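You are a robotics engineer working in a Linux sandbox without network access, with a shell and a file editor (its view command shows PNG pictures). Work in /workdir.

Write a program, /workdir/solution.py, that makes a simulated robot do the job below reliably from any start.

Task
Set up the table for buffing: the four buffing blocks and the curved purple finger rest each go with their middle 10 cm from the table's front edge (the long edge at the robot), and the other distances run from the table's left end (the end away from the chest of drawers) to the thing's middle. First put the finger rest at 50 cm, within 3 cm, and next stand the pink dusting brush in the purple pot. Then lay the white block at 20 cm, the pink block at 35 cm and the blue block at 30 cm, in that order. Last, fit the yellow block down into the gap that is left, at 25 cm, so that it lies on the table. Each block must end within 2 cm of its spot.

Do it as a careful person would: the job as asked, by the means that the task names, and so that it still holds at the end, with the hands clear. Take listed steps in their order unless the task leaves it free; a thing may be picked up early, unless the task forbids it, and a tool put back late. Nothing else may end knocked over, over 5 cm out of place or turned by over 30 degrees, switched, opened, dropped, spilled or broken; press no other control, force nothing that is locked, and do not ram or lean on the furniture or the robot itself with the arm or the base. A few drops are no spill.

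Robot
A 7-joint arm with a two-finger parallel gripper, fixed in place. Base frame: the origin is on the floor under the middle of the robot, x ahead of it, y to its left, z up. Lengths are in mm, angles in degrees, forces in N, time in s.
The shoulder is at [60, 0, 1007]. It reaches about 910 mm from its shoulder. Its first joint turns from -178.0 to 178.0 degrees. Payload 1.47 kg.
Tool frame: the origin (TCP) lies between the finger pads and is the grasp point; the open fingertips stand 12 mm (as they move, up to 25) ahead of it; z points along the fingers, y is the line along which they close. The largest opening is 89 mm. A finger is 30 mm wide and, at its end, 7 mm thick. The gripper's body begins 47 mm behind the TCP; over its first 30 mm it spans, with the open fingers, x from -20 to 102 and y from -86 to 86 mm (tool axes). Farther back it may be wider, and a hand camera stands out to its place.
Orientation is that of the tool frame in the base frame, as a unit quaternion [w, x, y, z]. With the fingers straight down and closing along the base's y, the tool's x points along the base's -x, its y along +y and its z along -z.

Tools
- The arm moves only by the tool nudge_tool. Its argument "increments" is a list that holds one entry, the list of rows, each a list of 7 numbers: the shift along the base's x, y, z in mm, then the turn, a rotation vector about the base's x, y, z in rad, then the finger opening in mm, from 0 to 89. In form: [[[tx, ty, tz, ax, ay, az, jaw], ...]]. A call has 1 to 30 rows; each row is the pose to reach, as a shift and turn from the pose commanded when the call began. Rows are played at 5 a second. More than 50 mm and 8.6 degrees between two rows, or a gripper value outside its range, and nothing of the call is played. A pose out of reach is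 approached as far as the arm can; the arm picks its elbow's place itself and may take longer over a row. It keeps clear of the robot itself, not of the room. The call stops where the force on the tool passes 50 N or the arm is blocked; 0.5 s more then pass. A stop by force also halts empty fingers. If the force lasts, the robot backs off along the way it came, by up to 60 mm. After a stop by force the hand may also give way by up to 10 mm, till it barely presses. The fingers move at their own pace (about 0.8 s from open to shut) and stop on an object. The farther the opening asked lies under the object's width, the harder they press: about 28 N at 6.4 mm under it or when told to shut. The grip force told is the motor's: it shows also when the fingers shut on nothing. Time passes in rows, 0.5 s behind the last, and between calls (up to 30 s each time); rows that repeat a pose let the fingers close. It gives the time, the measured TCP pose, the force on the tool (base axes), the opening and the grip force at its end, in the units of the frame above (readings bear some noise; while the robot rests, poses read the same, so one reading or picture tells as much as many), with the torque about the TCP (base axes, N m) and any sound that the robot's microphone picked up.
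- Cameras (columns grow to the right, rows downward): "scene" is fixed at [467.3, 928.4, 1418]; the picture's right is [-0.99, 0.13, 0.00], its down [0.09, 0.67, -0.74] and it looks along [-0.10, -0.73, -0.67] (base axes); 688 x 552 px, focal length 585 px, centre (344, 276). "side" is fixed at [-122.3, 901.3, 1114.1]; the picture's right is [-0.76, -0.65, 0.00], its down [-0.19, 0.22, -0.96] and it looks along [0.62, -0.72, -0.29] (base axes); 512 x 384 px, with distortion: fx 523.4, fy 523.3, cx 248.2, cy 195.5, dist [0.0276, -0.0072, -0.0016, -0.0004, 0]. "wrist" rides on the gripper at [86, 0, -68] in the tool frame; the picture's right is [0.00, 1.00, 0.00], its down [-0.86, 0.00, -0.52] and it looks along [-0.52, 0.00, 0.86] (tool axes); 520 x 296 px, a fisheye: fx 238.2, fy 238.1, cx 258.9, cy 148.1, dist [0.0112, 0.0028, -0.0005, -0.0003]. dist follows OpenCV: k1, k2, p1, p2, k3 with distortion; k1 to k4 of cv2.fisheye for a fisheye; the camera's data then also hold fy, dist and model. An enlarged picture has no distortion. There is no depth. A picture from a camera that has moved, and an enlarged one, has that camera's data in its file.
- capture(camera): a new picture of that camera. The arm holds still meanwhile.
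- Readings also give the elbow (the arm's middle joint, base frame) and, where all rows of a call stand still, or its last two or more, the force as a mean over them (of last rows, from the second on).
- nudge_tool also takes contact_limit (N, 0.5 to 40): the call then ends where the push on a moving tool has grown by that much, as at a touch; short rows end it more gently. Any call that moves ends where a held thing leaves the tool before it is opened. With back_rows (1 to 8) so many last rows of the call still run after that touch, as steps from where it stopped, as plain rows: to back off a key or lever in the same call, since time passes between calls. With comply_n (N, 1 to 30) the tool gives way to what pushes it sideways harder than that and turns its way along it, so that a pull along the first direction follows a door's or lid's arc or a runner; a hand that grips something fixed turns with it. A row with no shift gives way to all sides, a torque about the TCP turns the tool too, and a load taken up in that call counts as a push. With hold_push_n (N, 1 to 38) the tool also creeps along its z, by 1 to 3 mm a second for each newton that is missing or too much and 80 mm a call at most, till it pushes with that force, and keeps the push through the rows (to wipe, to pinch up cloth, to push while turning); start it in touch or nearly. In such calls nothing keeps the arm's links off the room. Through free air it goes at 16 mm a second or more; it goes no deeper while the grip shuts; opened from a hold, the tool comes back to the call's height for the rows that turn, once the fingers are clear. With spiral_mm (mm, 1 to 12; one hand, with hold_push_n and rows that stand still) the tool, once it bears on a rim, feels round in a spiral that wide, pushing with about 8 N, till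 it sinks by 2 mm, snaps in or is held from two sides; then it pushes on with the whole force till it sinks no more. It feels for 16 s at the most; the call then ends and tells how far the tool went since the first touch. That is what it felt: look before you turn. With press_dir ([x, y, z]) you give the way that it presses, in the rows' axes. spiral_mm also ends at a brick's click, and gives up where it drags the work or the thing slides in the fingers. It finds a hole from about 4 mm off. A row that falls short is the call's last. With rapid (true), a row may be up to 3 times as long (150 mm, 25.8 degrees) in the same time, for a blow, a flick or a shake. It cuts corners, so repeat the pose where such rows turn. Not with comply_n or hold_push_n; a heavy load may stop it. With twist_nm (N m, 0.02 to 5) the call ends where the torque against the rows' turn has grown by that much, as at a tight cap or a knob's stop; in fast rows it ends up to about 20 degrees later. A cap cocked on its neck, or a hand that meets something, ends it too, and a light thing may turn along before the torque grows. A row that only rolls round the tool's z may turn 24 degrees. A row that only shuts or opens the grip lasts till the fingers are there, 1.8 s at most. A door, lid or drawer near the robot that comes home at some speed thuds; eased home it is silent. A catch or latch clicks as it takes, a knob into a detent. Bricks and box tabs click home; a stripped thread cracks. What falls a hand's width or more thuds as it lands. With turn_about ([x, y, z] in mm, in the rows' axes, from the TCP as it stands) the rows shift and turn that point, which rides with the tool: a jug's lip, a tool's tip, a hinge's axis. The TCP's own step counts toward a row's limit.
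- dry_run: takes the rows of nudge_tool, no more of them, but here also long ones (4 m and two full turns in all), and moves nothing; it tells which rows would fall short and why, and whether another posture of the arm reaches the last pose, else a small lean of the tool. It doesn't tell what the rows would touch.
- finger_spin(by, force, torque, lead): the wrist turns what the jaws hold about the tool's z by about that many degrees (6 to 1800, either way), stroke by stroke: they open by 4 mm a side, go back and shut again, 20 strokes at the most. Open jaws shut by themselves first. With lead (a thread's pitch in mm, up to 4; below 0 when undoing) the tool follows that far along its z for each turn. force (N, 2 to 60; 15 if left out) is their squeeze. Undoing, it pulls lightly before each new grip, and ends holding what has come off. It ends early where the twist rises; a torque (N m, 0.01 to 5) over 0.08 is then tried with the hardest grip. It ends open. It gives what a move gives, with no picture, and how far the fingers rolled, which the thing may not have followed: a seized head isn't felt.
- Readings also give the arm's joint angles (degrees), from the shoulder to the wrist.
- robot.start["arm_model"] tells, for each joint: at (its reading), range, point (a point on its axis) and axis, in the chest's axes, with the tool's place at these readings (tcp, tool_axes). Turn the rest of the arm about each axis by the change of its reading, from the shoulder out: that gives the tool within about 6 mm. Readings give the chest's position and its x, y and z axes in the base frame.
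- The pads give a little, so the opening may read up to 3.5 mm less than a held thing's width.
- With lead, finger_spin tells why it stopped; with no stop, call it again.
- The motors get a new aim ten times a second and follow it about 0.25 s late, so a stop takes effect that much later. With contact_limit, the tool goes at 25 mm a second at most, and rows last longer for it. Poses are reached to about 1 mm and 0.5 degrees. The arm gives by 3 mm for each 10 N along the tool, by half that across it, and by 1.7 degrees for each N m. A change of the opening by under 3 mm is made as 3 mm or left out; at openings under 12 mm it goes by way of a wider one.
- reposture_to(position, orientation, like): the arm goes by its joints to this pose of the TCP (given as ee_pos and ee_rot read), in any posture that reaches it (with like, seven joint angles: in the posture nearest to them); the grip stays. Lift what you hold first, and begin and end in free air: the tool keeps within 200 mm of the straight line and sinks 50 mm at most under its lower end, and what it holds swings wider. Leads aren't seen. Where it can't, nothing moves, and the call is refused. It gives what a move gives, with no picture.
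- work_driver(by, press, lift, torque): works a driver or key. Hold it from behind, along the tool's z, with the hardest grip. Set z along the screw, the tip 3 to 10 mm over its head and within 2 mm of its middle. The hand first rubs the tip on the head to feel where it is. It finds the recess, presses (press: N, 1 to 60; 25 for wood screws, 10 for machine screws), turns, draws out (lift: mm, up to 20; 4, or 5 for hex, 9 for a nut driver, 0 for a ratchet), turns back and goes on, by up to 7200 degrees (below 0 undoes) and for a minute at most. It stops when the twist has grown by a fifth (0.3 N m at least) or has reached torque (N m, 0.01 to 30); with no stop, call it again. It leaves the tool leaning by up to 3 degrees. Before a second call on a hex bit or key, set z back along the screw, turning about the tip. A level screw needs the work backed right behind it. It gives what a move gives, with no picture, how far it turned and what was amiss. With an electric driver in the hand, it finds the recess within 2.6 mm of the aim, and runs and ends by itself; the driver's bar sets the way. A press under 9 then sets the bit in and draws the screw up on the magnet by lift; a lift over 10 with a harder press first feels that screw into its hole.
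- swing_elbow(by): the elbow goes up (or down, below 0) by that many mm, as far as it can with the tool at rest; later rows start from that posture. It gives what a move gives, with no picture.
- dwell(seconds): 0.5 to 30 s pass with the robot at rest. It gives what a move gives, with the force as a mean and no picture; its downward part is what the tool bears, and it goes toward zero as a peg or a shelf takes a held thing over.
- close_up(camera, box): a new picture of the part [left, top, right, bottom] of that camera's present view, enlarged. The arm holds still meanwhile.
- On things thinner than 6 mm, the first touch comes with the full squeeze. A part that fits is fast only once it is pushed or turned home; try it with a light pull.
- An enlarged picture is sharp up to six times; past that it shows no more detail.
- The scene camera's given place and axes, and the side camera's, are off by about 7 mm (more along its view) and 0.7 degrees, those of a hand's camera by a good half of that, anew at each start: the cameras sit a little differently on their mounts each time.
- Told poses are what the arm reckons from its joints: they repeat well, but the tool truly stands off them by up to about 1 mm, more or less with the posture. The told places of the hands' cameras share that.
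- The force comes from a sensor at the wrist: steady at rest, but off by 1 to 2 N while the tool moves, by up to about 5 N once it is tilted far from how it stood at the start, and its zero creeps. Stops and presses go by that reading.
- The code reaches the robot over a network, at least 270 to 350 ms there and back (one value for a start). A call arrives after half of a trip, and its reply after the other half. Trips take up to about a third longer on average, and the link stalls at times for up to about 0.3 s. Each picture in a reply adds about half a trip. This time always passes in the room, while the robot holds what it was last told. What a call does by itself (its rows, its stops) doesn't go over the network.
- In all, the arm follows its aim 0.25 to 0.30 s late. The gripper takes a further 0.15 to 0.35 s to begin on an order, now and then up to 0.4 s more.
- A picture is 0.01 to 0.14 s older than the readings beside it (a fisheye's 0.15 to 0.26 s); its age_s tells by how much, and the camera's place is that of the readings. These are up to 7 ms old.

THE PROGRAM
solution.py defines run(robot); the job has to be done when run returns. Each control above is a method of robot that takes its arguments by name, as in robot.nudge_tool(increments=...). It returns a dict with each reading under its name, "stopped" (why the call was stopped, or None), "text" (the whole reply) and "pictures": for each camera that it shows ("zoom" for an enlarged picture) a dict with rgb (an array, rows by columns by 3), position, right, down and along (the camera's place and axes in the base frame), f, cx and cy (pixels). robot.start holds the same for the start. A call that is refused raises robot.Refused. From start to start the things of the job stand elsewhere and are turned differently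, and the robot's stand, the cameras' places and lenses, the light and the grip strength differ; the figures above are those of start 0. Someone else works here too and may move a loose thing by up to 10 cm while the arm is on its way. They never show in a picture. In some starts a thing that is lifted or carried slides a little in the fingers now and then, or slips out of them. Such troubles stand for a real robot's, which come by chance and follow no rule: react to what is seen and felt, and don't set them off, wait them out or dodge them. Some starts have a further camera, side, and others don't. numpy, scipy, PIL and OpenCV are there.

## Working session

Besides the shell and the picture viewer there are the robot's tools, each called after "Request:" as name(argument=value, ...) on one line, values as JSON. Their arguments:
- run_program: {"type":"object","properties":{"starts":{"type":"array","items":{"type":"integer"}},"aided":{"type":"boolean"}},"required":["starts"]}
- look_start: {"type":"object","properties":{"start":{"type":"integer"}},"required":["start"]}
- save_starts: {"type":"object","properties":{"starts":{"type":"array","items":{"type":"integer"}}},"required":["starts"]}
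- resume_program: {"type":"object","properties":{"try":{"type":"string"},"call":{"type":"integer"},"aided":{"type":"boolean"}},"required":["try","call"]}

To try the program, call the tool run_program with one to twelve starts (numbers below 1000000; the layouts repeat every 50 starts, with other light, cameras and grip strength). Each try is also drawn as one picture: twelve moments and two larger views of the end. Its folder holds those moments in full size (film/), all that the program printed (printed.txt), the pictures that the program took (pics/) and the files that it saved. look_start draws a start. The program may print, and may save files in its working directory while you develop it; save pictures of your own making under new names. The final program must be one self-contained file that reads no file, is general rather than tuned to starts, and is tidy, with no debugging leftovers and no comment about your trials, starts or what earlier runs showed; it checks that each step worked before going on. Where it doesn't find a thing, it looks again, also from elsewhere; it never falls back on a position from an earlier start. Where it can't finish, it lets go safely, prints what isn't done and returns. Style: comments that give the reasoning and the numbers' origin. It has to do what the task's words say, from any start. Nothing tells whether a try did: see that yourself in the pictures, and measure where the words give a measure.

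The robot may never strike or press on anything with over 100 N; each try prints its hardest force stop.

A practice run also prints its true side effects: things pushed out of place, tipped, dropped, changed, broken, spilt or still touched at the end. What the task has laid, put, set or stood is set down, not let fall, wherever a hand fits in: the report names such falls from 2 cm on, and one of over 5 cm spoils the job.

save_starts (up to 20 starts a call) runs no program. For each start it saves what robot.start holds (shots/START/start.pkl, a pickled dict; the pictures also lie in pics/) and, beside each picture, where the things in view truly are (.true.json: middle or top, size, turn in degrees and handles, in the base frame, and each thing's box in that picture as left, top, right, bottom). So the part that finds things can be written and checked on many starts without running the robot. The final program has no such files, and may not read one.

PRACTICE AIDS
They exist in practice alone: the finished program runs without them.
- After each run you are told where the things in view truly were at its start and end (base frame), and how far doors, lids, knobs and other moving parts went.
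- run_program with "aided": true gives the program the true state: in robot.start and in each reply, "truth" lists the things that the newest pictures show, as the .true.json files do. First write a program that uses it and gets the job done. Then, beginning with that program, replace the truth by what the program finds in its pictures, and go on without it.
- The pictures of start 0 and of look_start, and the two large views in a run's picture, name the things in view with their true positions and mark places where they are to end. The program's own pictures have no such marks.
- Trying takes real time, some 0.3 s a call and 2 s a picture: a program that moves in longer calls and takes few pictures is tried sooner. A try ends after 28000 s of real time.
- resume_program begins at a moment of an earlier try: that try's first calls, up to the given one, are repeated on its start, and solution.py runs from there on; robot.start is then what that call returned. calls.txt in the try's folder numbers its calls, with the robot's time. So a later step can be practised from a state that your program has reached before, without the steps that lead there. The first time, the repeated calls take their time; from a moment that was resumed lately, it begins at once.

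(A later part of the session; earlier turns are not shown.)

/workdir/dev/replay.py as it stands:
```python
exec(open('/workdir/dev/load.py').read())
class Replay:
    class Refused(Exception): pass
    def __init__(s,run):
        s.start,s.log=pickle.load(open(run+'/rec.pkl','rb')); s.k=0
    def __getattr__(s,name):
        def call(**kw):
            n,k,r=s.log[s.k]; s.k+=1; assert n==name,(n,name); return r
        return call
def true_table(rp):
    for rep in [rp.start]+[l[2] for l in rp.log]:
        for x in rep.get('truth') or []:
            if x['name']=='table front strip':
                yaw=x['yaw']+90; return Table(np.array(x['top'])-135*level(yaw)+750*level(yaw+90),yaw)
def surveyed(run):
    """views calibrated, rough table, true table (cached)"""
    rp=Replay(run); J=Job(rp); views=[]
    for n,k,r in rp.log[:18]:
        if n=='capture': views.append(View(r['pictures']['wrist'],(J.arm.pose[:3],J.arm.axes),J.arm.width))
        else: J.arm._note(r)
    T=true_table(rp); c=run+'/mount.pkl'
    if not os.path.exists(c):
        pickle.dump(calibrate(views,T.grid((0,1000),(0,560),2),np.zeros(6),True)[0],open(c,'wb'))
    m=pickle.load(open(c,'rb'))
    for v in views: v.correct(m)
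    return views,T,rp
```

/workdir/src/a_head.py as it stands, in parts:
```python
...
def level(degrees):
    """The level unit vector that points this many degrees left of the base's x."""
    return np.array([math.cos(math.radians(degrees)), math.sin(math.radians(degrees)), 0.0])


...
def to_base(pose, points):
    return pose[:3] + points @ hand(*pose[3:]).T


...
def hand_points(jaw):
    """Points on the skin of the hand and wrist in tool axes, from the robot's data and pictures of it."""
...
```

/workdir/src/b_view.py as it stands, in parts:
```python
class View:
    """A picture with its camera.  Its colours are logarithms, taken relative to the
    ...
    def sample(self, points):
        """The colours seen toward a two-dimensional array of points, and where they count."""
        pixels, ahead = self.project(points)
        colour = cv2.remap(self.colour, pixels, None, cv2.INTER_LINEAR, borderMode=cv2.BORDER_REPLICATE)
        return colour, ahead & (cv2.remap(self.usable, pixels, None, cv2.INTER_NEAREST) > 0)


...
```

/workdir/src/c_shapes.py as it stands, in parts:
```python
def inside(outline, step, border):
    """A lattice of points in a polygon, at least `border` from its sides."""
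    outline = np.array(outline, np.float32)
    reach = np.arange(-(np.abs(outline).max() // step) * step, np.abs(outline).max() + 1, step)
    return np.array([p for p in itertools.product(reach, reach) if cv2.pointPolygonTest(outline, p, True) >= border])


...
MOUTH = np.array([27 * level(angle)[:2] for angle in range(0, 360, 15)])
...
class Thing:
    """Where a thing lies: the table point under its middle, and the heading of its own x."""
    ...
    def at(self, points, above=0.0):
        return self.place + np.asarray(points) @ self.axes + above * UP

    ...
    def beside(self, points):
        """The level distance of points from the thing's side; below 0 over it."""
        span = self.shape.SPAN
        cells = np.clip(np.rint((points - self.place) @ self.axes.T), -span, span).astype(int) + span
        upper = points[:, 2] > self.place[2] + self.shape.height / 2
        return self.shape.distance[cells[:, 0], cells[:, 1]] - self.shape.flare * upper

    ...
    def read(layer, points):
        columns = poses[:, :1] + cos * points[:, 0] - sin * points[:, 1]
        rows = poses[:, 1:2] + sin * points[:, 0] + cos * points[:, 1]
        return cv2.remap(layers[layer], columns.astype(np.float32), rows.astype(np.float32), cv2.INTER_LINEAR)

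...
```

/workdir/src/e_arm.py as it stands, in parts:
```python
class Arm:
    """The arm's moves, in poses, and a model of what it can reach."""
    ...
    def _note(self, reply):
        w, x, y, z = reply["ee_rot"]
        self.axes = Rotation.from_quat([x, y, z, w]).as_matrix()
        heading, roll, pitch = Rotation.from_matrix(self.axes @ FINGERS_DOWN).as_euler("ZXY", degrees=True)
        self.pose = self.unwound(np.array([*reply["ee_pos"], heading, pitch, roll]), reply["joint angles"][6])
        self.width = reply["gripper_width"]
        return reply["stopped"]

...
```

View /workdir/v/a.png

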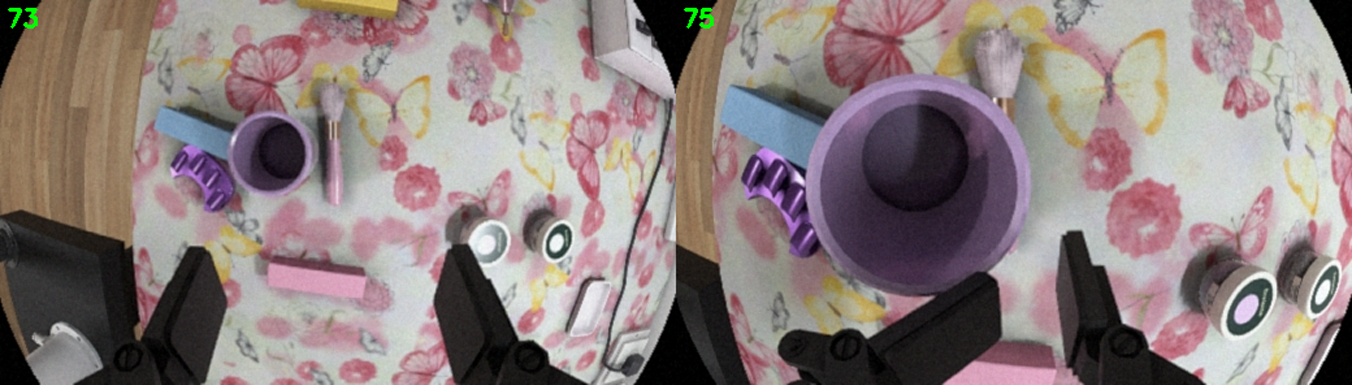

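```bash
cd /workdir && cat > /tmp/t.py <<'EOF'
exec(open('/workdir/dev/replay.py').read())
rp=Replay('/workdir/runs/015_start155'); A=Arm(rp)
for k in (72,74,80):
    r=rp.log[k-1][2]; A._note(r); pot=[t for t in r['truth'] if t['name']=='brush pot']; print(k,A.pose,A.width,r['ft_force'],pot)
    P=Thing('pot',[419,382,760],0); hp=hand_points(round(A.width)); pts=to_base(A.pose,hp); b=P.beside(pts); o=pts[:,2]-840; g=np.where((b>0)&(o>0),np.hypot(b,o),np.maximum(b,o)); print(g.min(),hp[g.argmin()],pts[g.argmin()])
print(np.array(rp.log[73][1]['increments'][0]).round(2))
EOF
python3 /tmp/t.py
```

```text
72 [470.6  343.6  970.6  278.81  22.1   -0.26] 80.1 [-0.2, -0.1, -0.2] [{'name': 'brush pot', 'centre': [419.0, 382.0, 800.0], 'size': [62.0, 62.0, 80.0], 'yaw': -95.0, 'tilt': 0, 'foot_top_z': [760.0, 840.0]}]
113.41476467526073 [-15.   -40.    15.33] [432.23 329.42 950.94]
74 [472.1  342.6  836.8  279.07  22.13   0.54] 48.9 [0.3, -1.0, 2.6] [{'name': 'brush pot', 'centre': [433.0, 380.0, 807.0], 'size': [62.0, 62.0, 80.0], 'yaw': -94.0, 'tilt': 19, 'foot_top_z': [759.0, 855.0]}]
-1.748770367365439 [ 15.   -31.5   22.88] [437.59 359.89 820.96]
80 [469.4  342.7  836.2  278.82  22.34  -0.32] 45.9 [0.2, 0.1, -0.2] [{'name': 'brush pot', 'centre': [415.0, 386.0, 800.0], 'size': [62.0, 62.0, 80.0], 'yaw': -87.0, 'tilt': 0, 'foot_top_z': [760.0, 840.0]}]
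-3.7596467192966934 [ 15.   -30.    23.32] [436.18 360.55 820.5 ]
[[   0.      0.      0.     -0.      0.     -0.     46.  ]
 [   0.01   -0.06  -16.85   -0.     -0.      0.     46.  ]
 [   0.02   -0.12  -33.7    -0.     -0.      0.     46.  ]
 [   0.03   -0.18  -50.56   -0.     -0.      0.     46.  ]
 [   0.04   -0.24  -65.53   -0.     -0.      0.     46.  ]
 [   0.04   -0.3   -65.51   -0.     -0.      0.     46.  ]
 [   0.05   -0.36  -65.49   -0.     -0.      0.     46.  ]
 [   0.06   -0.42  -82.35   -0.     -0.      0.     46.  ]
 [   0.07   -0.48  -99.2    -0.     -0.      0.01   46.  ]
 [   0.07   -0.48 -117.01   -0.     -0.      0.01   46.  ]
 [   0.07   -0.48 -134.81   -0.     -0.      0.01   46.  ]
 [   0.07   -0.48 -134.81   -0.     -0.      0.01   46.  ]
 [   0.07   -0.48 -134.81   -0.     -0.      0.01   46.  ]]
```

```bash
cd /workdir && cat > /tmp/t.py <<'EOF'
exec(open('/workdir/dev/replay.py').read())
rng=np.random.default_rng(0); P=[];N=[];none=0;tints=[]
ring=inside(MOUTH,8,10)
for run in sorted(glob.glob('/workdir/runs/01[34]_*')):
    rp=Replay(run); A=Arm(rp); pot=None
    for k,(n,kw,r) in enumerate(rp.log):
        for t in r.get('truth') or []:
            if t['name']=='brush pot': pot=np.array([*t['centre'][:2],760.])
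        if n!='capture': A._note(r); continue
        if k<26 or A.pose[2]>860 or r.get('grasp_force',0)>10 or math.dist(A.pose[:2],pot[:2])>170: continue
        v=View(r['pictures']['wrist'],(A.pose[:3],A.axes),A.width)
        def share(p):
            c,s=v.sample(np.array([Thing('pot',p,0).at(ring,h) for h in (15,30,45,60)])); c=c[s]
            return (len(c)/s.size,((c[:,2]>0.12)&(c[:,1]>0.05)&(c[:,2]>0.8*c[:,1])).mean() if len(c) else -1,c)
        a=share(pot); P.append(a[:2]); 
        if a[0]>.2: tints.append(np.median(a[2],0))
        for _ in range(5): N.append(share(pot+rng.uniform(50,100)*level(rng.uniform(0,360)))[:2])
P,N=np.array(P),np.array(N); print(len(P),(P[:,0]>.2).mean(),np.sort(P[P[:,0]>.2,1]).round(2)[:12],np.percentile(N[N[:,0]>.2,1],[50,75,85,90,95]),np.percentile(tints,[0,50,100],axis=0))
EOF
python3 /tmp/t.py
```

```text
46 0.32608695652173914 [0.67 0.83 0.93 0.96 0.96 0.97 1.   1.   1.   1.   1.   1.  ] [0.   0.04 0.19 0.27 0.81] [[-0.56  0.16  0.15]
 [-0.49  0.19  0.22]
 [-0.2   0.23  0.25]]
```

```bash
cd /workdir && ls && wc -l src/*.py && cat build.sh
```

```text
build.sh
dev
pics
runs
sheet.py
shots
solution.py
src
start0
tab.py
v
  101 src/a_head.py
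  151 src/b_view.py
  185 src/c_shapes.py
   77 src/c_table.py
   94 src/d_relief.py
  107 src/e_arm.py
  154 src/f_plan.py
  476 src/g_job.py
 1345 total
#!/bin/sh
cd /workdir; cat src/*.py > solution.py
[ "$1" = dev ] && cat dev/devtail.py >> solution.py
python3 -c "import ast;ast.parse(open('/workdir/solution.py').read())"; wc -l solution.py
```

```bash
cd /workdir && cat src/a_head.py src/b_view.py src/c_shapes.py
```

```text
import collections
import contextlib
import functools
import itertools
import math

import cv2
import numpy as np
from scipy import ndimage
from scipy.optimize import least_squares
from scipy.spatial.transform import Rotation

UP = np.array([0.0, 0.0, 1.0])
FINGERS_DOWN = np.diag([-1.0, 1.0, -1.0])
CAMERA = np.array([86.0, 0.0, -68.0])    # the hand camera, in tool axes


class Mishap(Exception):
    """Something did not go as planned; the step is tried afresh from what is then seen."""


class Slip(Mishap):
    """The held thing has slipped in or out of the fingers."""


def unit(v):
    return v / np.linalg.norm(v, axis=-1, keepdims=True)


def turn(axis, degrees):
    return Rotation.from_rotvec(np.radians(degrees) * np.asarray(axis, float)).as_matrix()


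def level(degrees):
    """The level unit vector that points this many degrees left of the base's x."""
    return np.array([math.cos(math.radians(degrees)), math.sin(math.radians(degrees)), 0.0])


def bearing(v):
    return math.degrees(math.atan2(v[1], v[0]))


def wrap(degrees, period=360.0):
    return (degrees + period / 2) % period - period / 2


def hand(heading, pitch=0.0, roll=0.0):
    """Tool axes, fingers down.  The camera trails the heading and looks along it;
    pitch leans the wrist toward the heading, roll leans it to the heading's right."""
    return Rotation.from_euler("ZXY", [heading, roll, pitch], degrees=True).as_matrix() @ FINGERS_DOWN


def raised(pose, by):
    """A pose is the array [x, y, z, heading, pitch, roll] of the TCP."""
    return pose + [0, 0, by, 0, 0, 0]


def to_base(pose, points):
    return pose[:3] + points @ hand(*pose[3:]).T


def to_tool(pose, points):
    return (points - pose[:3]) @ hand(*pose[3:])


def between(start, end, stride, swing):
    """Poses from just after start up to end, at most `stride` mm and `swing` degrees apart."""
    steps = max(np.linalg.norm((end - start)[:3]) / stride, np.linalg.norm((end - start)[3:]) / swing, 1)
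    return list(np.linspace(start, end, math.ceil(steps) + 1)[1:])


def lead(jaw):
    """How far the fingertips stand ahead of the TCP; measured by touching a table."""
    return float(np.interp(jaw, [0, 14, 30, 40, 55, 70, 89], [24.2, 25.1, 25, 24.2, 22, 18.7, 12.3]))


def finger_boxes(jaw):
    """Pad, backing and knuckle of one finger as (x, y, z) spans in tool axes; y is mirrored."""
    face, tip = jaw / 2, lead(jaw)
    return [((-15, 15), (face, face + 7), (tip - 38, tip)),
            ((-11, 11), (face + 7, face + 13), (tip - 38, tip - 9)),
            ((-15, 15), (face + 2, face + 18), (tip - 58, tip - 34))]


@functools.lru_cache(maxsize=None)
def hand_points(jaw):
    """Points on the skin of the hand and wrist in tool axes, from the robot's data and pictures of it."""
    def skin(box, step):
        spans = [np.linspace(low, high, math.ceil((high - low) / step) + 1) for low, high in box]
        points = np.array(list(itertools.product(*spans)))
        return points[(points[:, :, None] == np.array(box)).any((1, 2))]

    elbow_y, elbow_z = (np.interp(jaw, [14, 40, 89], values) for values in ([57, 67, 86], [-42, -50, -68]))
    link = [[x, y, z] for x in (-15, 0, 15) for y, z in np.linspace([jaw / 2 + 18, lead(jaw) - 40], [elbow_y, elbow_z], 5)]
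    finger = np.vstack([skin(box, 8) for box in finger_boxes(jaw)] + [link])
    body = [((-26, 26), (-50, 50), (-80, -45)), ((-37, 37), (-50, 50), (-150, -80)),
            ((-58, -37), (-25, 25), (-120, -82)), ((26, 104), (-18, 18), (-92, -56)),
            ((-45, 45), (-45, 45), (-230, -150))]
    return np.vstack([finger, finger * [1, -1, 1]] + [skin(box, 19) for box in body])


class View:
    """A picture with its camera.  Its colours are logarithms, taken relative to the
    cloth's pale ground, which cancels the exposure and the camera's colour cast."""

    def __init__(self, picture, tool=None, jaw=None):
        self.told_place = np.array(picture["position"], float)
        self.told_axes = np.array([picture[k] for k in ("right", "down", "along")], float).T
        self.place, self.axes = self.told_place, self.told_axes
        self.focus = np.array([picture["f"], picture.get("fy", picture["f"])], float)
        self.centre = np.array([picture["cx"], picture["cy"]], float)
        self.fisheye = picture["dist"] if picture.get("model") == "fisheye" else None
        self.rgb = np.asarray(picture["rgb"])
        self.usable = np.ones(self.rgb.shape[:2], np.uint8)
        if self.fisheye is not None:
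            self._mask_lens_rim()
        if tool is not None:
            self._mask_fingers(*tool, jaw)
        self.colour = self._relative_colour()

    def _mask_lens_rim(self):
        rows, cols = np.indices(self.usable.shape)
        off_axis = np.hypot((cols - self.centre[0]) / self.focus[0], (rows - self.centre[1]) / self.focus[1])
        self.usable[off_axis > 1.03] = 0    # the lens circle ends at about 1.1 rad

    def _mask_fingers(self, tcp, axes, jaw):
        margin = 6.0    # the camera's told place is good to about 4 mm
        links = ((-15, 15), (jaw / 2, jaw / 2 + 40), (-62, lead(jaw) - 50))
        for side, box in itertools.product((-1, 1), finger_boxes(jaw) + [links]):
            spans = [np.linspace(low - margin, high + margin, 4) for low, high in box]
            corners = np.array(list(itertools.product(*spans))) * [1, side, 1]
            pixels, _ = self.project(tcp + corners @ axes.T)
            cv2.fillConvexPoly(self.usable, cv2.convexHull(pixels.astype(np.int32)), 0)

    def _relative_colour(self):
        """Per pixel: brightness, redness (R over G) and blueness (B over G)."""
        logs = np.log(cv2.GaussianBlur(self.rgb.astype(np.float32), (0, 0), 0.6) + 8)
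        colour = np.dstack([logs.mean(2), logs[..., 0] - logs[..., 1], logs[..., 2] - logs[..., 1]])
        # The ground is the commonest tint among the pale pixels that lie between blossoms.
        blossoms = self.blossoms(colour - np.median(colour[self.usable > 0], axis=0))
        span = self.focus[0] / 12
        between = (cv2.GaussianBlur(blossoms.astype(np.float32), (0, 0), span) > 0.08) & (self.usable > 0)
        if between.sum() < 500:
            between = self.usable > 0
        pale = colour[between & (self.rgb.max(2) < 252)]
        pale = pale[pale[:, 0] >= np.median(pale[:, 0])]
        ground = np.median(pale[pale[:, 1] <= np.percentile(pale[:, 1], 60)], axis=0)
        return colour - ground

    @staticmethod
    def blossoms(colour):
        """The cloth's rose-red print; the wooden floor is as red but lacks blue."""
        return (colour[..., 1] > 0.25) & (colour[..., 2] > 0.02) & (colour[..., 2] < 0.6 * colour[..., 1]) \
            & (colour[..., 0] > -0.9)

    def correct(self, mount):
        """Allow for the camera's error on its mount: a shift (mm) and a turn (degrees) in its axes."""
        self.place = self.told_place + self.told_axes @ mount[:3]
        self.axes = self.told_axes @ turn(mount[3:6], 1.0)

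    def project(self, points):
        """Pixels of these points, and whether they lie before the camera."""
        seen = ((points - self.place) @ self.axes).astype(np.float32)
        if self.fisheye is None:
            scale = 1 / np.maximum(seen[..., 2], 1.0)
        else:
            aside = np.maximum(np.hypot(seen[..., 0], seen[..., 1]), 1e-3)
            angle = np.arctan2(aside, seen[..., 2])
            scale = angle * np.polyval([*self.fisheye[::-1], 1.0], np.minimum(angle, 1.3) ** 2) / aside
        return (seen[..., :2] * scale[..., None] * self.focus + self.centre).astype(np.float32), seen[..., 2] > 1

    def sample(self, points):
        """The colours seen toward a two-dimensional array of points, and where they count."""
        pixels, ahead = self.project(points)
        colour = cv2.remap(self.colour, pixels, None, cv2.INTER_LINEAR, borderMode=cv2.BORDER_REPLICATE)
        return colour, ahead & (cv2.remap(self.usable, pixels, None, cv2.INTER_NEAREST) > 0)


class Grid:
    """A level raster: columns run along `heading` from `origin`, rows to the left of it."""

    def __init__(self, origin, heading, columns, rows, cell):
        self.origin, self.heading, self.cell = np.array(origin, float), heading, cell
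        self.axes = np.array([level(heading), level(heading + 90)])
        self.low = np.array([columns[0], rows[0]], float)
        self.across, self.up = np.meshgrid(np.arange(*columns, cell), np.arange(*rows, cell))
        self.points = self.origin + np.dstack([self.across, self.up]) @ self.axes
        self.shape = self.across.shape

    def point(self, column_row):
        return self.origin + (self.low + np.asarray(column_row) * self.cell) @ self.axes

    def index(self, points):
        return ((points - self.origin) @ self.axes.T - self.low) / self.cell


def blur(image, sigma):
    return cv2.GaussianBlur(image.astype(np.float32), (0, 0), sigma)


def shrink(mask, cells):
    return cv2.erode(mask.astype(np.uint8), np.ones((2 * cells + 1,) * 2, np.uint8), borderValue=0) > 0


def calibrate(views, grid, mount, height_known):
    """Find the hand camera's error on its mount and the table's height: with both right,
    the cloth's print falls on the same place in all views.  Returns (mount, height)."""
    def prints(height, step=1):
        flat = [view.sample(grid.points[::step, ::step] * [1, 1, 0] + height * UP) for view in views]
        return [(colour[..., 1] - blur(colour[..., 1], 24 / (grid.cell * step)), seen) for colour, seen in flat]

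    def agreement(height):
        flat = [np.clip(red, -0.2, 0.2) * seen for red, seen in prints(height, 3)]
        return float((sum(flat) ** 2).sum() / sum((red ** 2).sum() for red in flat))

    def misfit(guess, matches):
        for view in views:
            view.correct(guess)
        top = height if height_known else guess[6]
        gaps = []
        for pair in matches:
            ends = []
            for view, rays in pair:
                rays = rays @ view.axes.T
                ends.append(view.place[:2] + rays[:, :2] * ((top - view.place[2]) / rays[:, 2:]))
            gaps.append((ends[0] - ends[1]).ravel())
        # The maker's tolerances (4 mm, 0.4 degrees) hold what the views leave open.
        return np.concatenate(gaps + [guess[:3] / 4, guess[3:6] / 0.4])

    for view in views:
        view.correct(mount)
    height = grid.origin[2]
    if not height_known:
        height = max(height + np.arange(-80, 81, 8), key=agreement)
    for _ in range(2):
        flat = [(np.clip(128 + 300 * red, 0, 255).astype(np.uint8), shrink(seen, 9)) for red, seen in prints(height)]
        matches = []
        for (a, (image_a, seen_a)), (b, (image_b, seen_b)) in itertools.combinations(zip(views, flat), 2):
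            marks = cv2.goodFeaturesToTrack(image_a, 60, 0.08, 12, mask=(seen_a & seen_b).astype(np.uint8), blockSize=9)
            if marks is None:
                continue
            found, good, error = cv2.calcOpticalFlowPyrLK(image_a, image_b, marks, None, winSize=(17, 17), maxLevel=1)
            good = (good[:, 0] > 0) & (error[:, 0] < 12) & (np.linalg.norm(found - marks, axis=2)[:, 0] < 8)
            places = [grid.point(cells[good, 0]) * [1, 1, 0] + height * UP for cells in (marks, found)]
            matches.append([(view, (place - view.place) @ view.axes) for view, place in zip((a, b), places)])
        fit = least_squares(misfit, [*mount, height], args=(matches,), loss="cauchy", f_scale=1.0)
        mount, height = fit.x[:6], fit.x[6]
        for view in views:
            view.correct(mount)
    return mount, height


def inside(outline, step, border):
    """A lattice of points in a polygon, at least `border` from its sides."""
    outline = np.array(outline, np.float32)
    reach = np.arange(-(np.abs(outline).max() // step) * step, np.abs(outline).max() + 1, step)
    return np.array([p for p in itertools.product(reach, reach) if cv2.pointPolygonTest(outline, p, True) >= border])


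def mirrored(half):
    """A polygon from its half on the left of its long axis."""
    return np.array(half + [(x, -y) for x, y in half[::-1] if y], float)


# Where the jaws can take a thing: how far along its own x, the hand's heading against
# that axis, the thing's width there, and how much less this hold is liked than the best.
Hold = collections.namedtuple("Hold", "along turn width cost")


class Shape:
    """A thing as seen from above, about its middle.  `outline` shows at `level_at` above the table
    and the body stands `bulk` beyond it, its upper half `flare` more; each patch is (polygon, tint,
    tolerance) in the colours of a View; a match that scores `sure` or more is a sighting."""
    SPAN = 140

    def __init__(self, outline, level_at, height, period, patches, holds=(), plain=False, bulk=0, flare=0, sure=0.28):
        self.outline, self.level_at, self.height, self.flare = np.array(outline, float), level_at, height, flare
        self.period, self.holds, self.plain, self.sure = period, holds, plain, sure
        self.patches = [(inside(polygon, 5.0, 2.5), np.array(tint), np.array(spread)) for polygon, tint, spread in patches]
        self.radius = np.linalg.norm(self.outline, axis=1).max()
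        loop = np.vstack([self.outline, self.outline[:1]])
        run = np.r_[0, np.cumsum(np.linalg.norm(np.diff(loop, axis=0), axis=1))]
        stations = np.linspace(0, run[-1], 57)[:-1] + run[-1] / 112
        self.rim = np.c_[np.interp(stations, run, loop[:, 0]), np.interp(stations, run, loop[:, 1])]
        sides = np.diff(loop, axis=0)[np.searchsorted(run, stations) - 1]
        self.normals = np.arctan2(-sides[:, 0], sides[:, 1])
        polygon, reach = self.outline.astype(np.float32), range(-self.SPAN, self.SPAN + 1)
        self.distance = -bulk - np.array([[cv2.pointPolygonTest(polygon, (x, y), True) for y in reach] for x in reach])


# Outlines and tints were measured on the things themselves, in close views from above.
BLOCK_SIDE = 25.0
BAR = mirrored([(-47.5, BLOCK_SIDE / 2), (47.5, BLOCK_SIDE / 2)])
CRESCENT = mirrored([(-6, 0), (-7, 7), (-11, 16), (-16, 21), (-22, 24), (-20, 28), (-14, 33), (-5, 35.5),
                     (8, 35), (15, 32), (20, 25), (22, 14), (22.5, 0)])
HANDLE = mirrored([(-57, 6.5), (-33, 8), (-3, 6.2), (5.5, 6.5)])
FERRULE = mirrored([(5.5, 7), (22.5, 7.5)])
TUFT = mirrored([(22.5, 7.5), (35, 11), (46, 12.5), (55, 9.5), (60, 3)])
BRUSH = mirrored([(-57, 6.5), (-33, 8), (-3, 6.2), (5.5, 7), (22.5, 7.5), (35, 11), (46, 12.5), (55, 9.5), (60, 3)])
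MOUTH = np.array([27 * level(angle)[:2] for angle in range(0, 360, 15)])
POT_HEIGHT, POT_TINT = 80.0, ((-0.9, 0.23, 0.33), (0.7, 0.08, 0.08))


def lengthwise(width, spots, cost):
    """Holds across a long thing; off its middle, its weight pries at the grip, at this cost at the last spot."""
    return [Hold(along, end, width, cost * (along / spots[-1]) ** 2) for along in spots for end in (0, 180)]


def block(tint, spread, sure=0.28):
    holds = lengthwise(BLOCK_SIDE, (0, -18, 18, -33, 33), 7)
    return Shape(BAR, BLOCK_SIDE, BLOCK_SIDE, 180, [(BAR, tint, spread)], holds, plain=True, sure=sure)


SHAPES = {
    "finger rest": Shape(CRESCENT, 14, 22, 360, [(CRESCENT, (-0.7, 0.42, 0.62), (0.7, 0.12, 0.15))],
                         [Hold(6, 90, 33, 0), Hold(6, -90, 33, 0), Hold(2, 0, 71, 12), Hold(2, 180, 71, 12)]),
    "pot": Shape(MOUTH, POT_HEIGHT, POT_HEIGHT, 1, [(MOUTH, *POT_TINT)], bulk=4),
    "filled pot": Shape(MOUTH, POT_HEIGHT, 124, 1, [(MOUTH, *POT_TINT)], bulk=4, flare=14),    # the tuft leans out over the rim
    # The cloth's own white ground comes closer to this block than its print does to the others.
    "white block": block((0.08, 0.01, 0.02), (0.25, 0.035, 0.03), sure=0.45),
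    "pink block": block((0.03, 0.30, 0.16), (0.25, 0.07, 0.04)),
    "blue block": block((-0.03, -0.22, 0.20), (0.3, 0.08, 0.07)),
    "yellow block": block((-0.15, 0.14, -0.63), (0.3, 0.08, 0.14)),
    "brush": Shape(BRUSH, 10, 25, 360, [(HANDLE, (0.0, 0.22, 0.13), (0.25, 0.06, 0.035)),
                                        (FERRULE, (-0.4, 0.22, -0.11), (0.5, 0.1, 0.08)),
                                        (TUFT, (0.03, 0.08, 0.065), (0.25, 0.04, 0.03))],
                   lengthwise(15, (10, 0, -12, -25, -37, -47), 6)),
}


class Thing:
    """Where a thing lies: the table point under its middle, and the heading of its own x."""

    def __init__(self, name, place, heading, score=0.0):
        self.name, self.shape = name, SHAPES[name]
        self.place, self.heading, self.score = np.array(place, float), heading, score
        self.axes = np.array([level(heading), level(heading + 90)])
        self.sure = score >= self.shape.sure

    def at(self, points, above=0.0):
        return self.place + np.asarray(points) @ self.axes + above * UP

    def body(self):
        return np.vstack([self.at(self.shape.rim, above) for above in (0, self.shape.height)])

    def beside(self, points):
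        """The level distance of points from the thing's side; below 0 over it."""
        span = self.shape.SPAN
        cells = np.clip(np.rint((points - self.place) @ self.axes.T), -span, span).astype(int) + span
        upper = points[:, 2] > self.place[2] + self.shape.height / 2
        return self.shape.distance[cells[:, 0], cells[:, 1]] - self.shape.flare * upper

    def shown_in(self, view):
        """Whether nearly all of its outline lies in the view, and is seen steeply enough to be measured."""
        _, seen = view.sample(self.at(self.shape.rim, self.shape.level_at)[None])
        return seen.mean() > 0.8 and unit(view.place - self.at((0, 0), self.shape.level_at))[2] > 0.55


def evidence(views, grid, shape):
    """Layers for matching a shape, averaged over the views on the plane where its outline shows:
    edge direction (two layers), edge strength, and the likeness to each patch's tint."""
    points = grid.points + shape.level_at * UP
    total, weight = 0.0, 0.0
    for view in views:
        colour, seen = view.sample(points)
        steep = (view.place[2] - points[..., 2]) / np.linalg.norm(points - view.place, axis=2)
        trust = (shrink(seen, 1) * np.clip(steep - 0.3, 0, 1) ** 2).astype(np.float32)[..., None]
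        if not trust.any():
            continue
        smooth = blur(colour * [1, 1.5, 1.5], max(0.8 / grid.cell, 0.5))
        dx, dy = (cv2.Sobel(smooth, -1, *order) / (8 * grid.cell) for order in ((1, 0), (0, 1)))
        xx, yy, xy = (dx * dx).sum(2), (dy * dy).sum(2), (dx * dy).sum(2)
        size = np.sqrt(xx + yy) + 1e-6
        # Set against its surroundings, a faint edge counts nearly as much as a bold one.
        scale = 1 / (size * (blur(size, 3 / grid.cell) + 0.008))
        layers = [(xx - yy) * scale, 2 * xy * scale, np.minimum(size / 0.02, 1)]
        layers += [1 / (1 + (((colour - tint) / spread) ** 2).sum(2) / 4) ** 2 for _, tint, spread in shape.patches]
        total, weight = total + np.dstack(layers) * trust, weight + trust
    if not np.any(weight):
        return np.zeros((3 + len(shape.patches), *grid.shape), np.float32)
    return np.ascontiguousarray(np.moveaxis(total / np.maximum(weight, 1e-3), 2, 0), np.float32)


def match(shape, layers, cell, poses):
    """How well the shape fits at each (column, row, angle); about 1 for a clear sighting."""
    angle = np.radians(poses[:, 2:])
    cos, sin = np.cos(angle) / cell, np.sin(angle) / cell

    def read(layer, points):
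        columns = poses[:, :1] + cos * points[:, 0] - sin * points[:, 1]
        rows = poses[:, 1:2] + sin * points[:, 0] + cos * points[:, 1]
        return cv2.remap(layers[layer], columns.astype(np.float32), rows.astype(np.float32), cv2.INTER_LINEAR)

    double = 2 * (shape.normals + angle)
    edges = (read(0, shape.rim) * np.cos(double) + read(1, shape.rim) * np.sin(double)).mean(1)
    tints = np.prod([read(3 + k, points).mean(1) for k, (points, _, _) in enumerate(shape.patches)], axis=0)
    score = np.maximum(edges, 0) * tints ** (1 / len(shape.patches))
    if shape.plain:
        score *= 1 - 0.7 * read(2, shape.patches[0][0] * [0.95, 0.8]).mean(1)
    return score


def search(name, views, grid):
    """The best sighting of a thing within the grid (of 2 mm cells), refined to a fraction of a millimetre."""
    shape = SHAPES[name]
    layers = evidence(views, grid, shape)
    # Only where the main tint shows nearby is it worth trying all the angles.
    likely = blur(layers[3], 2)
    if len(shape.patches) > 1:
        likely = np.minimum.reduce([cv2.dilate(blur(layer, 1), np.ones((31, 31), np.uint8)) for layer in layers[3:]])
    rows, columns = np.nonzero(likely[::2, ::2] > 0.25)
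    if not len(rows):
        return Thing(name, grid.origin, 0.0)
    poses = np.array(np.broadcast_arrays(2.0 * columns[:, None], 2.0 * rows[:, None], np.arange(0, shape.period, 6)))
    poses = poses.reshape(3, -1).T
    soft = np.array([blur(layer, 0.8) for layer in layers])
    scores = np.concatenate([match(shape, soft, grid.cell, poses[k:k + 20000]) for k in range(0, len(poses), 20000)])
    sightings = []
    for _ in range(3):
        column, row, angle = poses[scores.argmax()]
        sightings.append(refine(Thing(name, grid.point((column, row)), grid.heading + angle), views))
        scores[np.hypot(poses[:, 0] - column, poses[:, 1] - row) * grid.cell < 12] = 0
    return max(sightings, key=lambda thing: thing.score)


def refine(thing, views):
    reach = thing.shape.radius + 20
    grid = Grid(thing.place, thing.heading, (-reach, reach), (-reach, reach), 0.8)
    layers = evidence(views, grid, thing.shape)
    pose = np.array([*grid.index(thing.place), 0.0])
    for step in (2.0, 1.0, 0.4, 0.15):
        poses = pose + step * np.array(list(itertools.product(range(-3, 4), repeat=3)))
        scores = match(thing.shape, layers, grid.cell, poses)
        pose = poses[scores.argmax()]
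    return Thing(thing.name, grid.point(pose[:2]), wrap(thing.heading + pose[2]), float(scores.max()))
```

```bash
cd /workdir && cat src/c_table.py src/d_relief.py src/e_arm.py
```

```text
USUAL_HEIGHT = 760.0            # a desk's usual height; the first guess, then measured


class Table:
    """The front left corner of the top, and the heading from the front edge toward the back."""

    def __init__(self, corner, heading):
        self.corner, self.heading = np.array(corner, float), heading
        self.back, self.right = level(heading), level(heading - 90)
        self.height = self.corner[2]

    def at(self, from_left, from_front, above=0.0):
        return self.corner + from_left * self.right + from_front * self.back + above * UP

    def measure(self, point):
        return (point - self.corner) @ np.array([self.right, self.back]).T

    def grid(self, from_left, from_front, cell):
        return Grid(self.corner, self.heading - 90, from_left, from_front, cell)


def spot_table(views):
    """Roughly place the table.  Its front edge is the line with blossom print behind it
    and none toward the robot; its left end is where that print stops."""
    room = Grid(USUAL_HEIGHT * UP, 0, (-1500, 1500), (-1500, 1500), 5)
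    votes, weight = np.zeros((2, *room.shape), np.float32)
    for view in views:
        colour, seen = view.sample(room.points)
        density = blur(view.blossoms(colour) & seen, 8) / np.maximum(blur(seen, 8), 0.1)
        floor = (colour[..., 2] < -0.1) & (colour[..., 1] > 0.08) & (colour[..., 0] < -0.1) | (colour[..., 0] < -1.0)
        # The print covers a fifth of the cloth, in patches, so a bare spot says little.
        votes += seen * np.where(floor, -1, np.clip(density / 0.05 - 0.3, -1, 1))
        weight += seen
    votes /= np.maximum(weight, 1)
    band, best = 20, (0.0, None)
    for heading in range(-180, 180):
        grid = Grid(room.origin, heading - 90, (-1200, 800), (-200, 900), 10)
        turned = cv2.remap(votes, room.index(grid.points).astype(np.float32), None, cv2.INTER_LINEAR)
        total = np.cumsum(turned.sum(1))
        behind, before = total[2 * band:] - total[band:-band], total[band:-band] - total[:-2 * band]
        step = np.minimum(behind - before, 4 * behind)
        row = step.argmax() + band
        if step.max() > best[0]:
            from_right = np.cumsum(turned[row + 2:row + 30, ::-1].sum(0))
            best = step.max(), Table(grid.point((grid.shape[1] - 1 - from_right.argmax(), row)), heading)
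    return best[1] if best[0] > 600 else None    # 600: about 15 cm of edge seen from both sides


def trace_table(views, rough):
    """Fit the front edge and the left end.  The cloth is brighter and bluer than the floor, and
    pinker than the white furniture there.  Returns the table, or None if either step is not seen."""
    def strongest_step(grid):
        """The share of the grid's best row along which it steps up to the cloth, and where that row lies."""
        steps, counts = 0.0, 0.0
        for view in views:
            colour, seen = view.sample(grid.points)
            cloth, both = colour @ np.float32([4, 4, 8]), seen[6:] & seen[:-6]
            steps += (np.clip(cloth[6:] - cloth[:-6], -1, 1) * both).sum(1)
            counts += both.sum(1)
        # A row that less than one view's worth of pixels covers can't win.
        profile = ndimage.gaussian_filter1d(steps / np.maximum(counts, grid.shape[1]), 1.5)
        return profile.max(), grid.low[1] + (profile.argmax() + 3) * grid.cell

    def front(heading):
        return strongest_step(Grid(rough.at(450, 0), heading - 90, (-350, 350), (-120, 120), 1.5))

    heading = rough.heading
    for reach, step in ((10, 1.0), (1, 0.1)):
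        heading = max(heading + np.arange(-reach, reach + step / 2, step), key=lambda h: front(h)[0])
    front_step, inward = front(heading)
    corner = rough.at(450, 0) + inward * level(heading) - 450 * level(heading - 90)
    left_step, inward = strongest_step(Grid(corner, heading + 180, (-330, -20), (-200, 200), 1.5))
    if min(front_step, left_step) < 0.35:    # an edge gives 0.5 or more, a row through the print 0.3 at most
        return None
    return Table(corner + inward * level(heading - 90), heading)


def bare_cloth(views, grid):
    """Per view, where on the table's plane it sees bare cloth.  Cloth looks alike from
    everywhere, whereas the image of anything that stands on it shifts with the viewpoint."""
    flat = []
    for view in views:
        colour, seen = view.sample(grid.points)
        colour = blur(colour, 0.8)
        detail = colour - blur(colour, 5)
        steep = (view.place[2] - grid.origin[2]) / np.linalg.norm(grid.points - view.place, axis=2)
        flat.append((colour, detail, blur((detail ** 2).sum(2), 2), shrink(seen, 2) & (steep > 0.42)))
    agreed, compared = np.zeros((2, len(views), *grid.shape))
    for a, b in itertools.combinations(range(len(views)), 2):
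        (colour_a, detail_a, energy_a, seen_a), (colour_b, detail_b, energy_b, seen_b) = flat[a], flat[b]
        gap = blur(((detail_a - detail_b) ** 2).sum(2), 2)
        tint = blur(np.abs(colour_a - colour_b)[..., 1:].sum(2), 1.5)
        bright, red, blue = np.moveaxis(colour_a + colour_b, 2, 0) / 2
        # Plain surfaces agree by chance, so they count only if they have the ground's tint.
        printed = (gap < 0.2 * (energy_a + energy_b)) & (np.minimum(energy_a, energy_b) > 0.025 ** 2)
        plain = (gap < 0.025 ** 2) & (red < 0.04) & (blue < 0.04)
        like_cloth = (bright > -0.8) & (red > -0.08) & (blue < 0.07 + 0.45 * np.maximum(red, 0))
        agreed[[a, b]] += seen_a & seen_b & (tint < 0.07) & like_cloth & (printed | plain)
        compared[[a, b]] += seen_a & seen_b
    masks = []
    for count, total in zip(agreed, compared):
        covered = (count < np.where(total > 3, 2, 1)) & (total > 0)
        covered = cv2.morphologyEx(covered.astype(np.uint8), cv2.MORPH_CLOSE, np.ones((7, 7), np.uint8))
        masks.append((covered == 0, total > 0))
    return masks


def relief(views, table, things):
    """The height of whatever else stands on the table, on the safe side: space is taken
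    for free only where the views see bare cloth through it.  Returns (grid, heights)."""
    fine = table.grid((5, 1150), (5, 720), 2.5)
    grid = table.grid((-20, 1100), (-20, 640), 5)
    masks = bare_cloth(views, fine)
    for thing, (view, (_, seen)) in itertools.product(things, zip(views, masks)):
        rays = thing.body() - view.place
        cells = fine.index(view.place + rays * (table.height - view.place[2]) / rays[:, 2:])
        shadow = cv2.fillConvexPoly(np.zeros(fine.shape, np.uint8), cv2.convexHull(cells.astype(np.int32)), 1)
        seen &= cv2.dilate(shadow, np.ones((11, 11), np.uint8)) == 0
    heights, standing = np.zeros(grid.shape, np.float32), np.ones(grid.shape, bool)
    for above in range(5, 125, 5):
        clear, hidden = np.zeros((2, *grid.shape))
        for view, (bare, seen) in zip(views, masks):
            reach = (view.place[2] - table.height) / (view.place[2] - table.height - above)
            cells = fine.index(view.place + (grid.points + above * UP - view.place) * reach).astype(np.float32)
            state = cv2.remap((seen * (1 + bare)).astype(np.uint8), cells, None, cv2.INTER_NEAREST)
            clear += state == 2
            hidden += state == 1
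        standing &= (clear <= 0.26 * hidden) & ((hidden > 0) | (above > 5))
        heights[standing] = above
    # Real things come out over 25 mm wide this way; what is narrower is a shadow.
    return grid, cv2.morphologyEx(heights, cv2.MORPH_OPEN, np.ones((5, 5), np.uint8))


class Room:
    """What the hand has to keep clear of: the table, the things of the job and the rest of the relief."""

    def __init__(self, table, things, grid, heights):
        self.table, self.grid = table, grid
        self.things = {thing.name: thing for thing in things}
        self.levels = np.arange(10, 125, 10)
        footprints = [np.pad(heights > top - 10, 1) for top in self.levels]
        self.footprints = grid.cell * np.array([
            (ndimage.distance_transform_edt(~taken) - ndimage.distance_transform_edt(taken) + taken - 0.5)[1:-1, 1:-1]
            if taken.any() else np.full(grid.shape, 1e3) for taken in footprints])

    def others(self, name):
        return [thing for thing in self.things.values() if thing.name != name]

    def _columns(self, points, things):
        """The things, or else the relief, as upright columns: per column and point,
        how far the point is beside it and how far above it."""
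        above = points[:, 2] - self.table.height
        if things is None:
            cells = np.clip(np.rint(self.grid.index(points)).astype(int), 0, np.array(self.grid.shape[::-1]) - 1)
            return self.footprints[:, cells[:, 1], cells[:, 0]], above - self.levels[:, None]
        return (np.array([thing.beside(points) for thing in things]),
                np.array([points[:, 2] - thing.place[2] - thing.shape.height for thing in things]))

    def gap(self, points, things=None):
        """The least distance of the points from these things, or else from the relief; below 0 inside."""
        beside, over = self._columns(points, things)
        return np.where((beside > 0) & (over > 0), np.hypot(beside, over), np.maximum(beside, over)).min()

    def depth(self, points, things, margin):
        """How far the points have to rise to stand on top of all that lies within `margin` beside them."""
        points = points[points[:, 2] < max(self.table.height + 150, points[:, 2].min() + 1)]
        columns = [self._columns(points, group) for group in (things, None)]
        return max([self.table.height - points[:, 2].min()]
                   + [-over[beside < margin].min(initial=np.inf) for beside, over in columns])


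class Arm:
    """The arm's moves, in poses, and a model of what it can reach."""

    def __init__(self, robot):
        self.robot, self.jaw = robot, 89.0
        model = robot.start["arm_model"]
        joints, along = np.array(model["point"]), np.array(model["tool_axes"][2])
        self.shoulder = np.array(robot.start["chest position"]) + joints[1]
        self.upper, self.fore = np.linalg.norm(joints[[3, 5]] - joints[[1, 3]], axis=1)
        wrist = np.array(model["tcp"]) - joints[5]
        self.length = wrist @ along
        self.offset = np.linalg.norm(wrist - self.length * along)
        self.kink = math.acos(np.array(model["axis"][4]) @ unit(joints[5] - joints[3]))
        self._note(robot.start)

    def _note(self, reply):
        w, x, y, z = reply["ee_rot"]
        self.axes = Rotation.from_quat([x, y, z, w]).as_matrix()
        heading, roll, pitch = Rotation.from_matrix(self.axes @ FINGERS_DOWN).as_euler("ZXY", degrees=True)
        self.pose = self.unwound(np.array([*reply["ee_pos"], heading, pitch, roll]), reply["joint angles"][6])
        self.width = reply["gripper_width"]
        return reply["stopped"]

    def posture(self, pose):
        """The reach to spare at a pose, and the joint angles there with the elbow up."""
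        axes = hand(*pose[3:])
        along = axes[:, 2]
        flange = pose[:3] - self.length * along - self.shoulder
        forearm = unit(flange)
        for _ in range(3):    # the sixth joint sits beside the tool's axis, toward the forearm
            aside = unit(forearm - (forearm @ along) * along)
            wrist = flange - self.offset * aside
            span = np.linalg.norm(wrist)
            dip, rise = (math.acos(np.clip((span ** 2 + near ** 2 - far ** 2) / (2 * span * near), -1, 1))
                         for near, far in ((self.fore, self.upper), (self.upper, self.fore)))
            out = wrist / span
            forearm = out * math.cos(dip + self.kink) - unit(UP - out[2] * out) * math.sin(dip + self.kink)
        under = np.cross(level(bearing(out) + 90), forearm)
        joints = np.degrees([math.atan2(out[1], out[0]), math.acos(out[2]) - rise, 0, rise + dip,
                             math.atan2(np.cross(under, along) @ forearm, under @ along), math.acos(forearm @ along),
                             math.atan2(np.cross(aside, axes[:, 0]) @ along, aside @ axes[:, 0])])
        # The elbow is cranked by 52 mm and 77 mm, which shifts the zeros of two joints.
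        return self.upper + self.fore - span, joints + [0, -10.1, 0, 22.9, 0, 0, 0]

    def strain(self, pose):
        """A cost that grows toward the arm's limits: full stretch, a tight fold, a straight
        or overturned wrist and the last joint's stops.  Infinite beyond them."""
        spare, joints = self.posture(pose)
        slack = np.array([spare - 4, 170 - joints[3], 125 - abs(joints[4]), joints[5] - 15, 168 - abs(joints[6])])
        return np.inf if slack.min() < 0 else (np.maximum(25 - slack, 0) ** 2).sum() / 60

    def unwound(self, pose, last_joint=None):
        """The same pose, its heading so counted that going there never crosses the last joint's stop."""
        if last_joint is None:
            last_joint = self.posture(pose)[1][6]
        expected = bearing(pose[:3] - self.shoulder) + 180 - last_joint
        return np.array([*pose[:3], expected + wrap(pose[3] - expected), *pose[4:]])

    def _call(self, control, **arguments):
        try:
            return self._note(control(**arguments))
        except self.robot.Refused as refusal:
            raise Mishap(f"the arm refused a move: {refusal}") from refusal

    def jump(self, pose):
        """Go by the joints, which also puts the elbow back up.  Only for the empty hand, high in the air."""
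        x, y, z, w = Rotation.from_matrix(hand(*pose[3:])).as_quat().tolist()
        stopped = self._call(self.robot.reposture_to, position=pose[:3].tolist(), orientation=[w, x, y, z],
                             like=self.posture(pose)[1].tolist())
        if stopped:
            raise Mishap(stopped)

    def _play(self, poses, **guards):
        rows = [[*(pose - self.pose)[:3], *Rotation.from_matrix(hand(*pose[3:]) @ self.axes.T).as_rotvec(), self.jaw]
                for pose in poses]
        stopped = self._call(self.robot.nudge_tool, increments=[np.array(rows).tolist()], **guards)
        if stopped and "left the tool" in stopped:
            raise Slip("it slipped in the fingers")
        return stopped

    def glide(self, way, stride=32.0):
        """Go through these poses in straight lines, and let the arm settle at the last."""
        poses = [pose for start, end in zip([self.pose] + way, way) for pose in between(start, end, stride, 6.5)]
        poses += poses[-1:] * 2
        for first in range(0, len(poses), 26):
            stopped = self._play(poses[first:first + 26])
            if stopped:
                raise Mishap(stopped)
        if np.linalg.norm((self.pose - way[-1])[:3]) > 8:
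            raise Mishap("the arm fell short of its aim")

    def feel(self, pose, stride=3.0):
        """Creep toward a pose and return whether something was touched on the way.
        3 N is just above what the force sensor is off by in motion."""
        stride = max(stride, np.linalg.norm((pose - self.pose)[:3]) / 28)
        return bool(self._play(between(self.pose, pose, stride, 2.0) + [pose], contact_limit=3.0))

    def set_jaw(self, opening):
        self.jaw = float(np.clip(opening, 0, 89))
        with contextlib.suppress(Slip):
            self._play([self.pose] * 3)

    def is_holding(self):
        """The thinnest thing, the brush, reads 12 mm or more between shut jaws."""
        return self.jaw == 0 and self.width > 6
```

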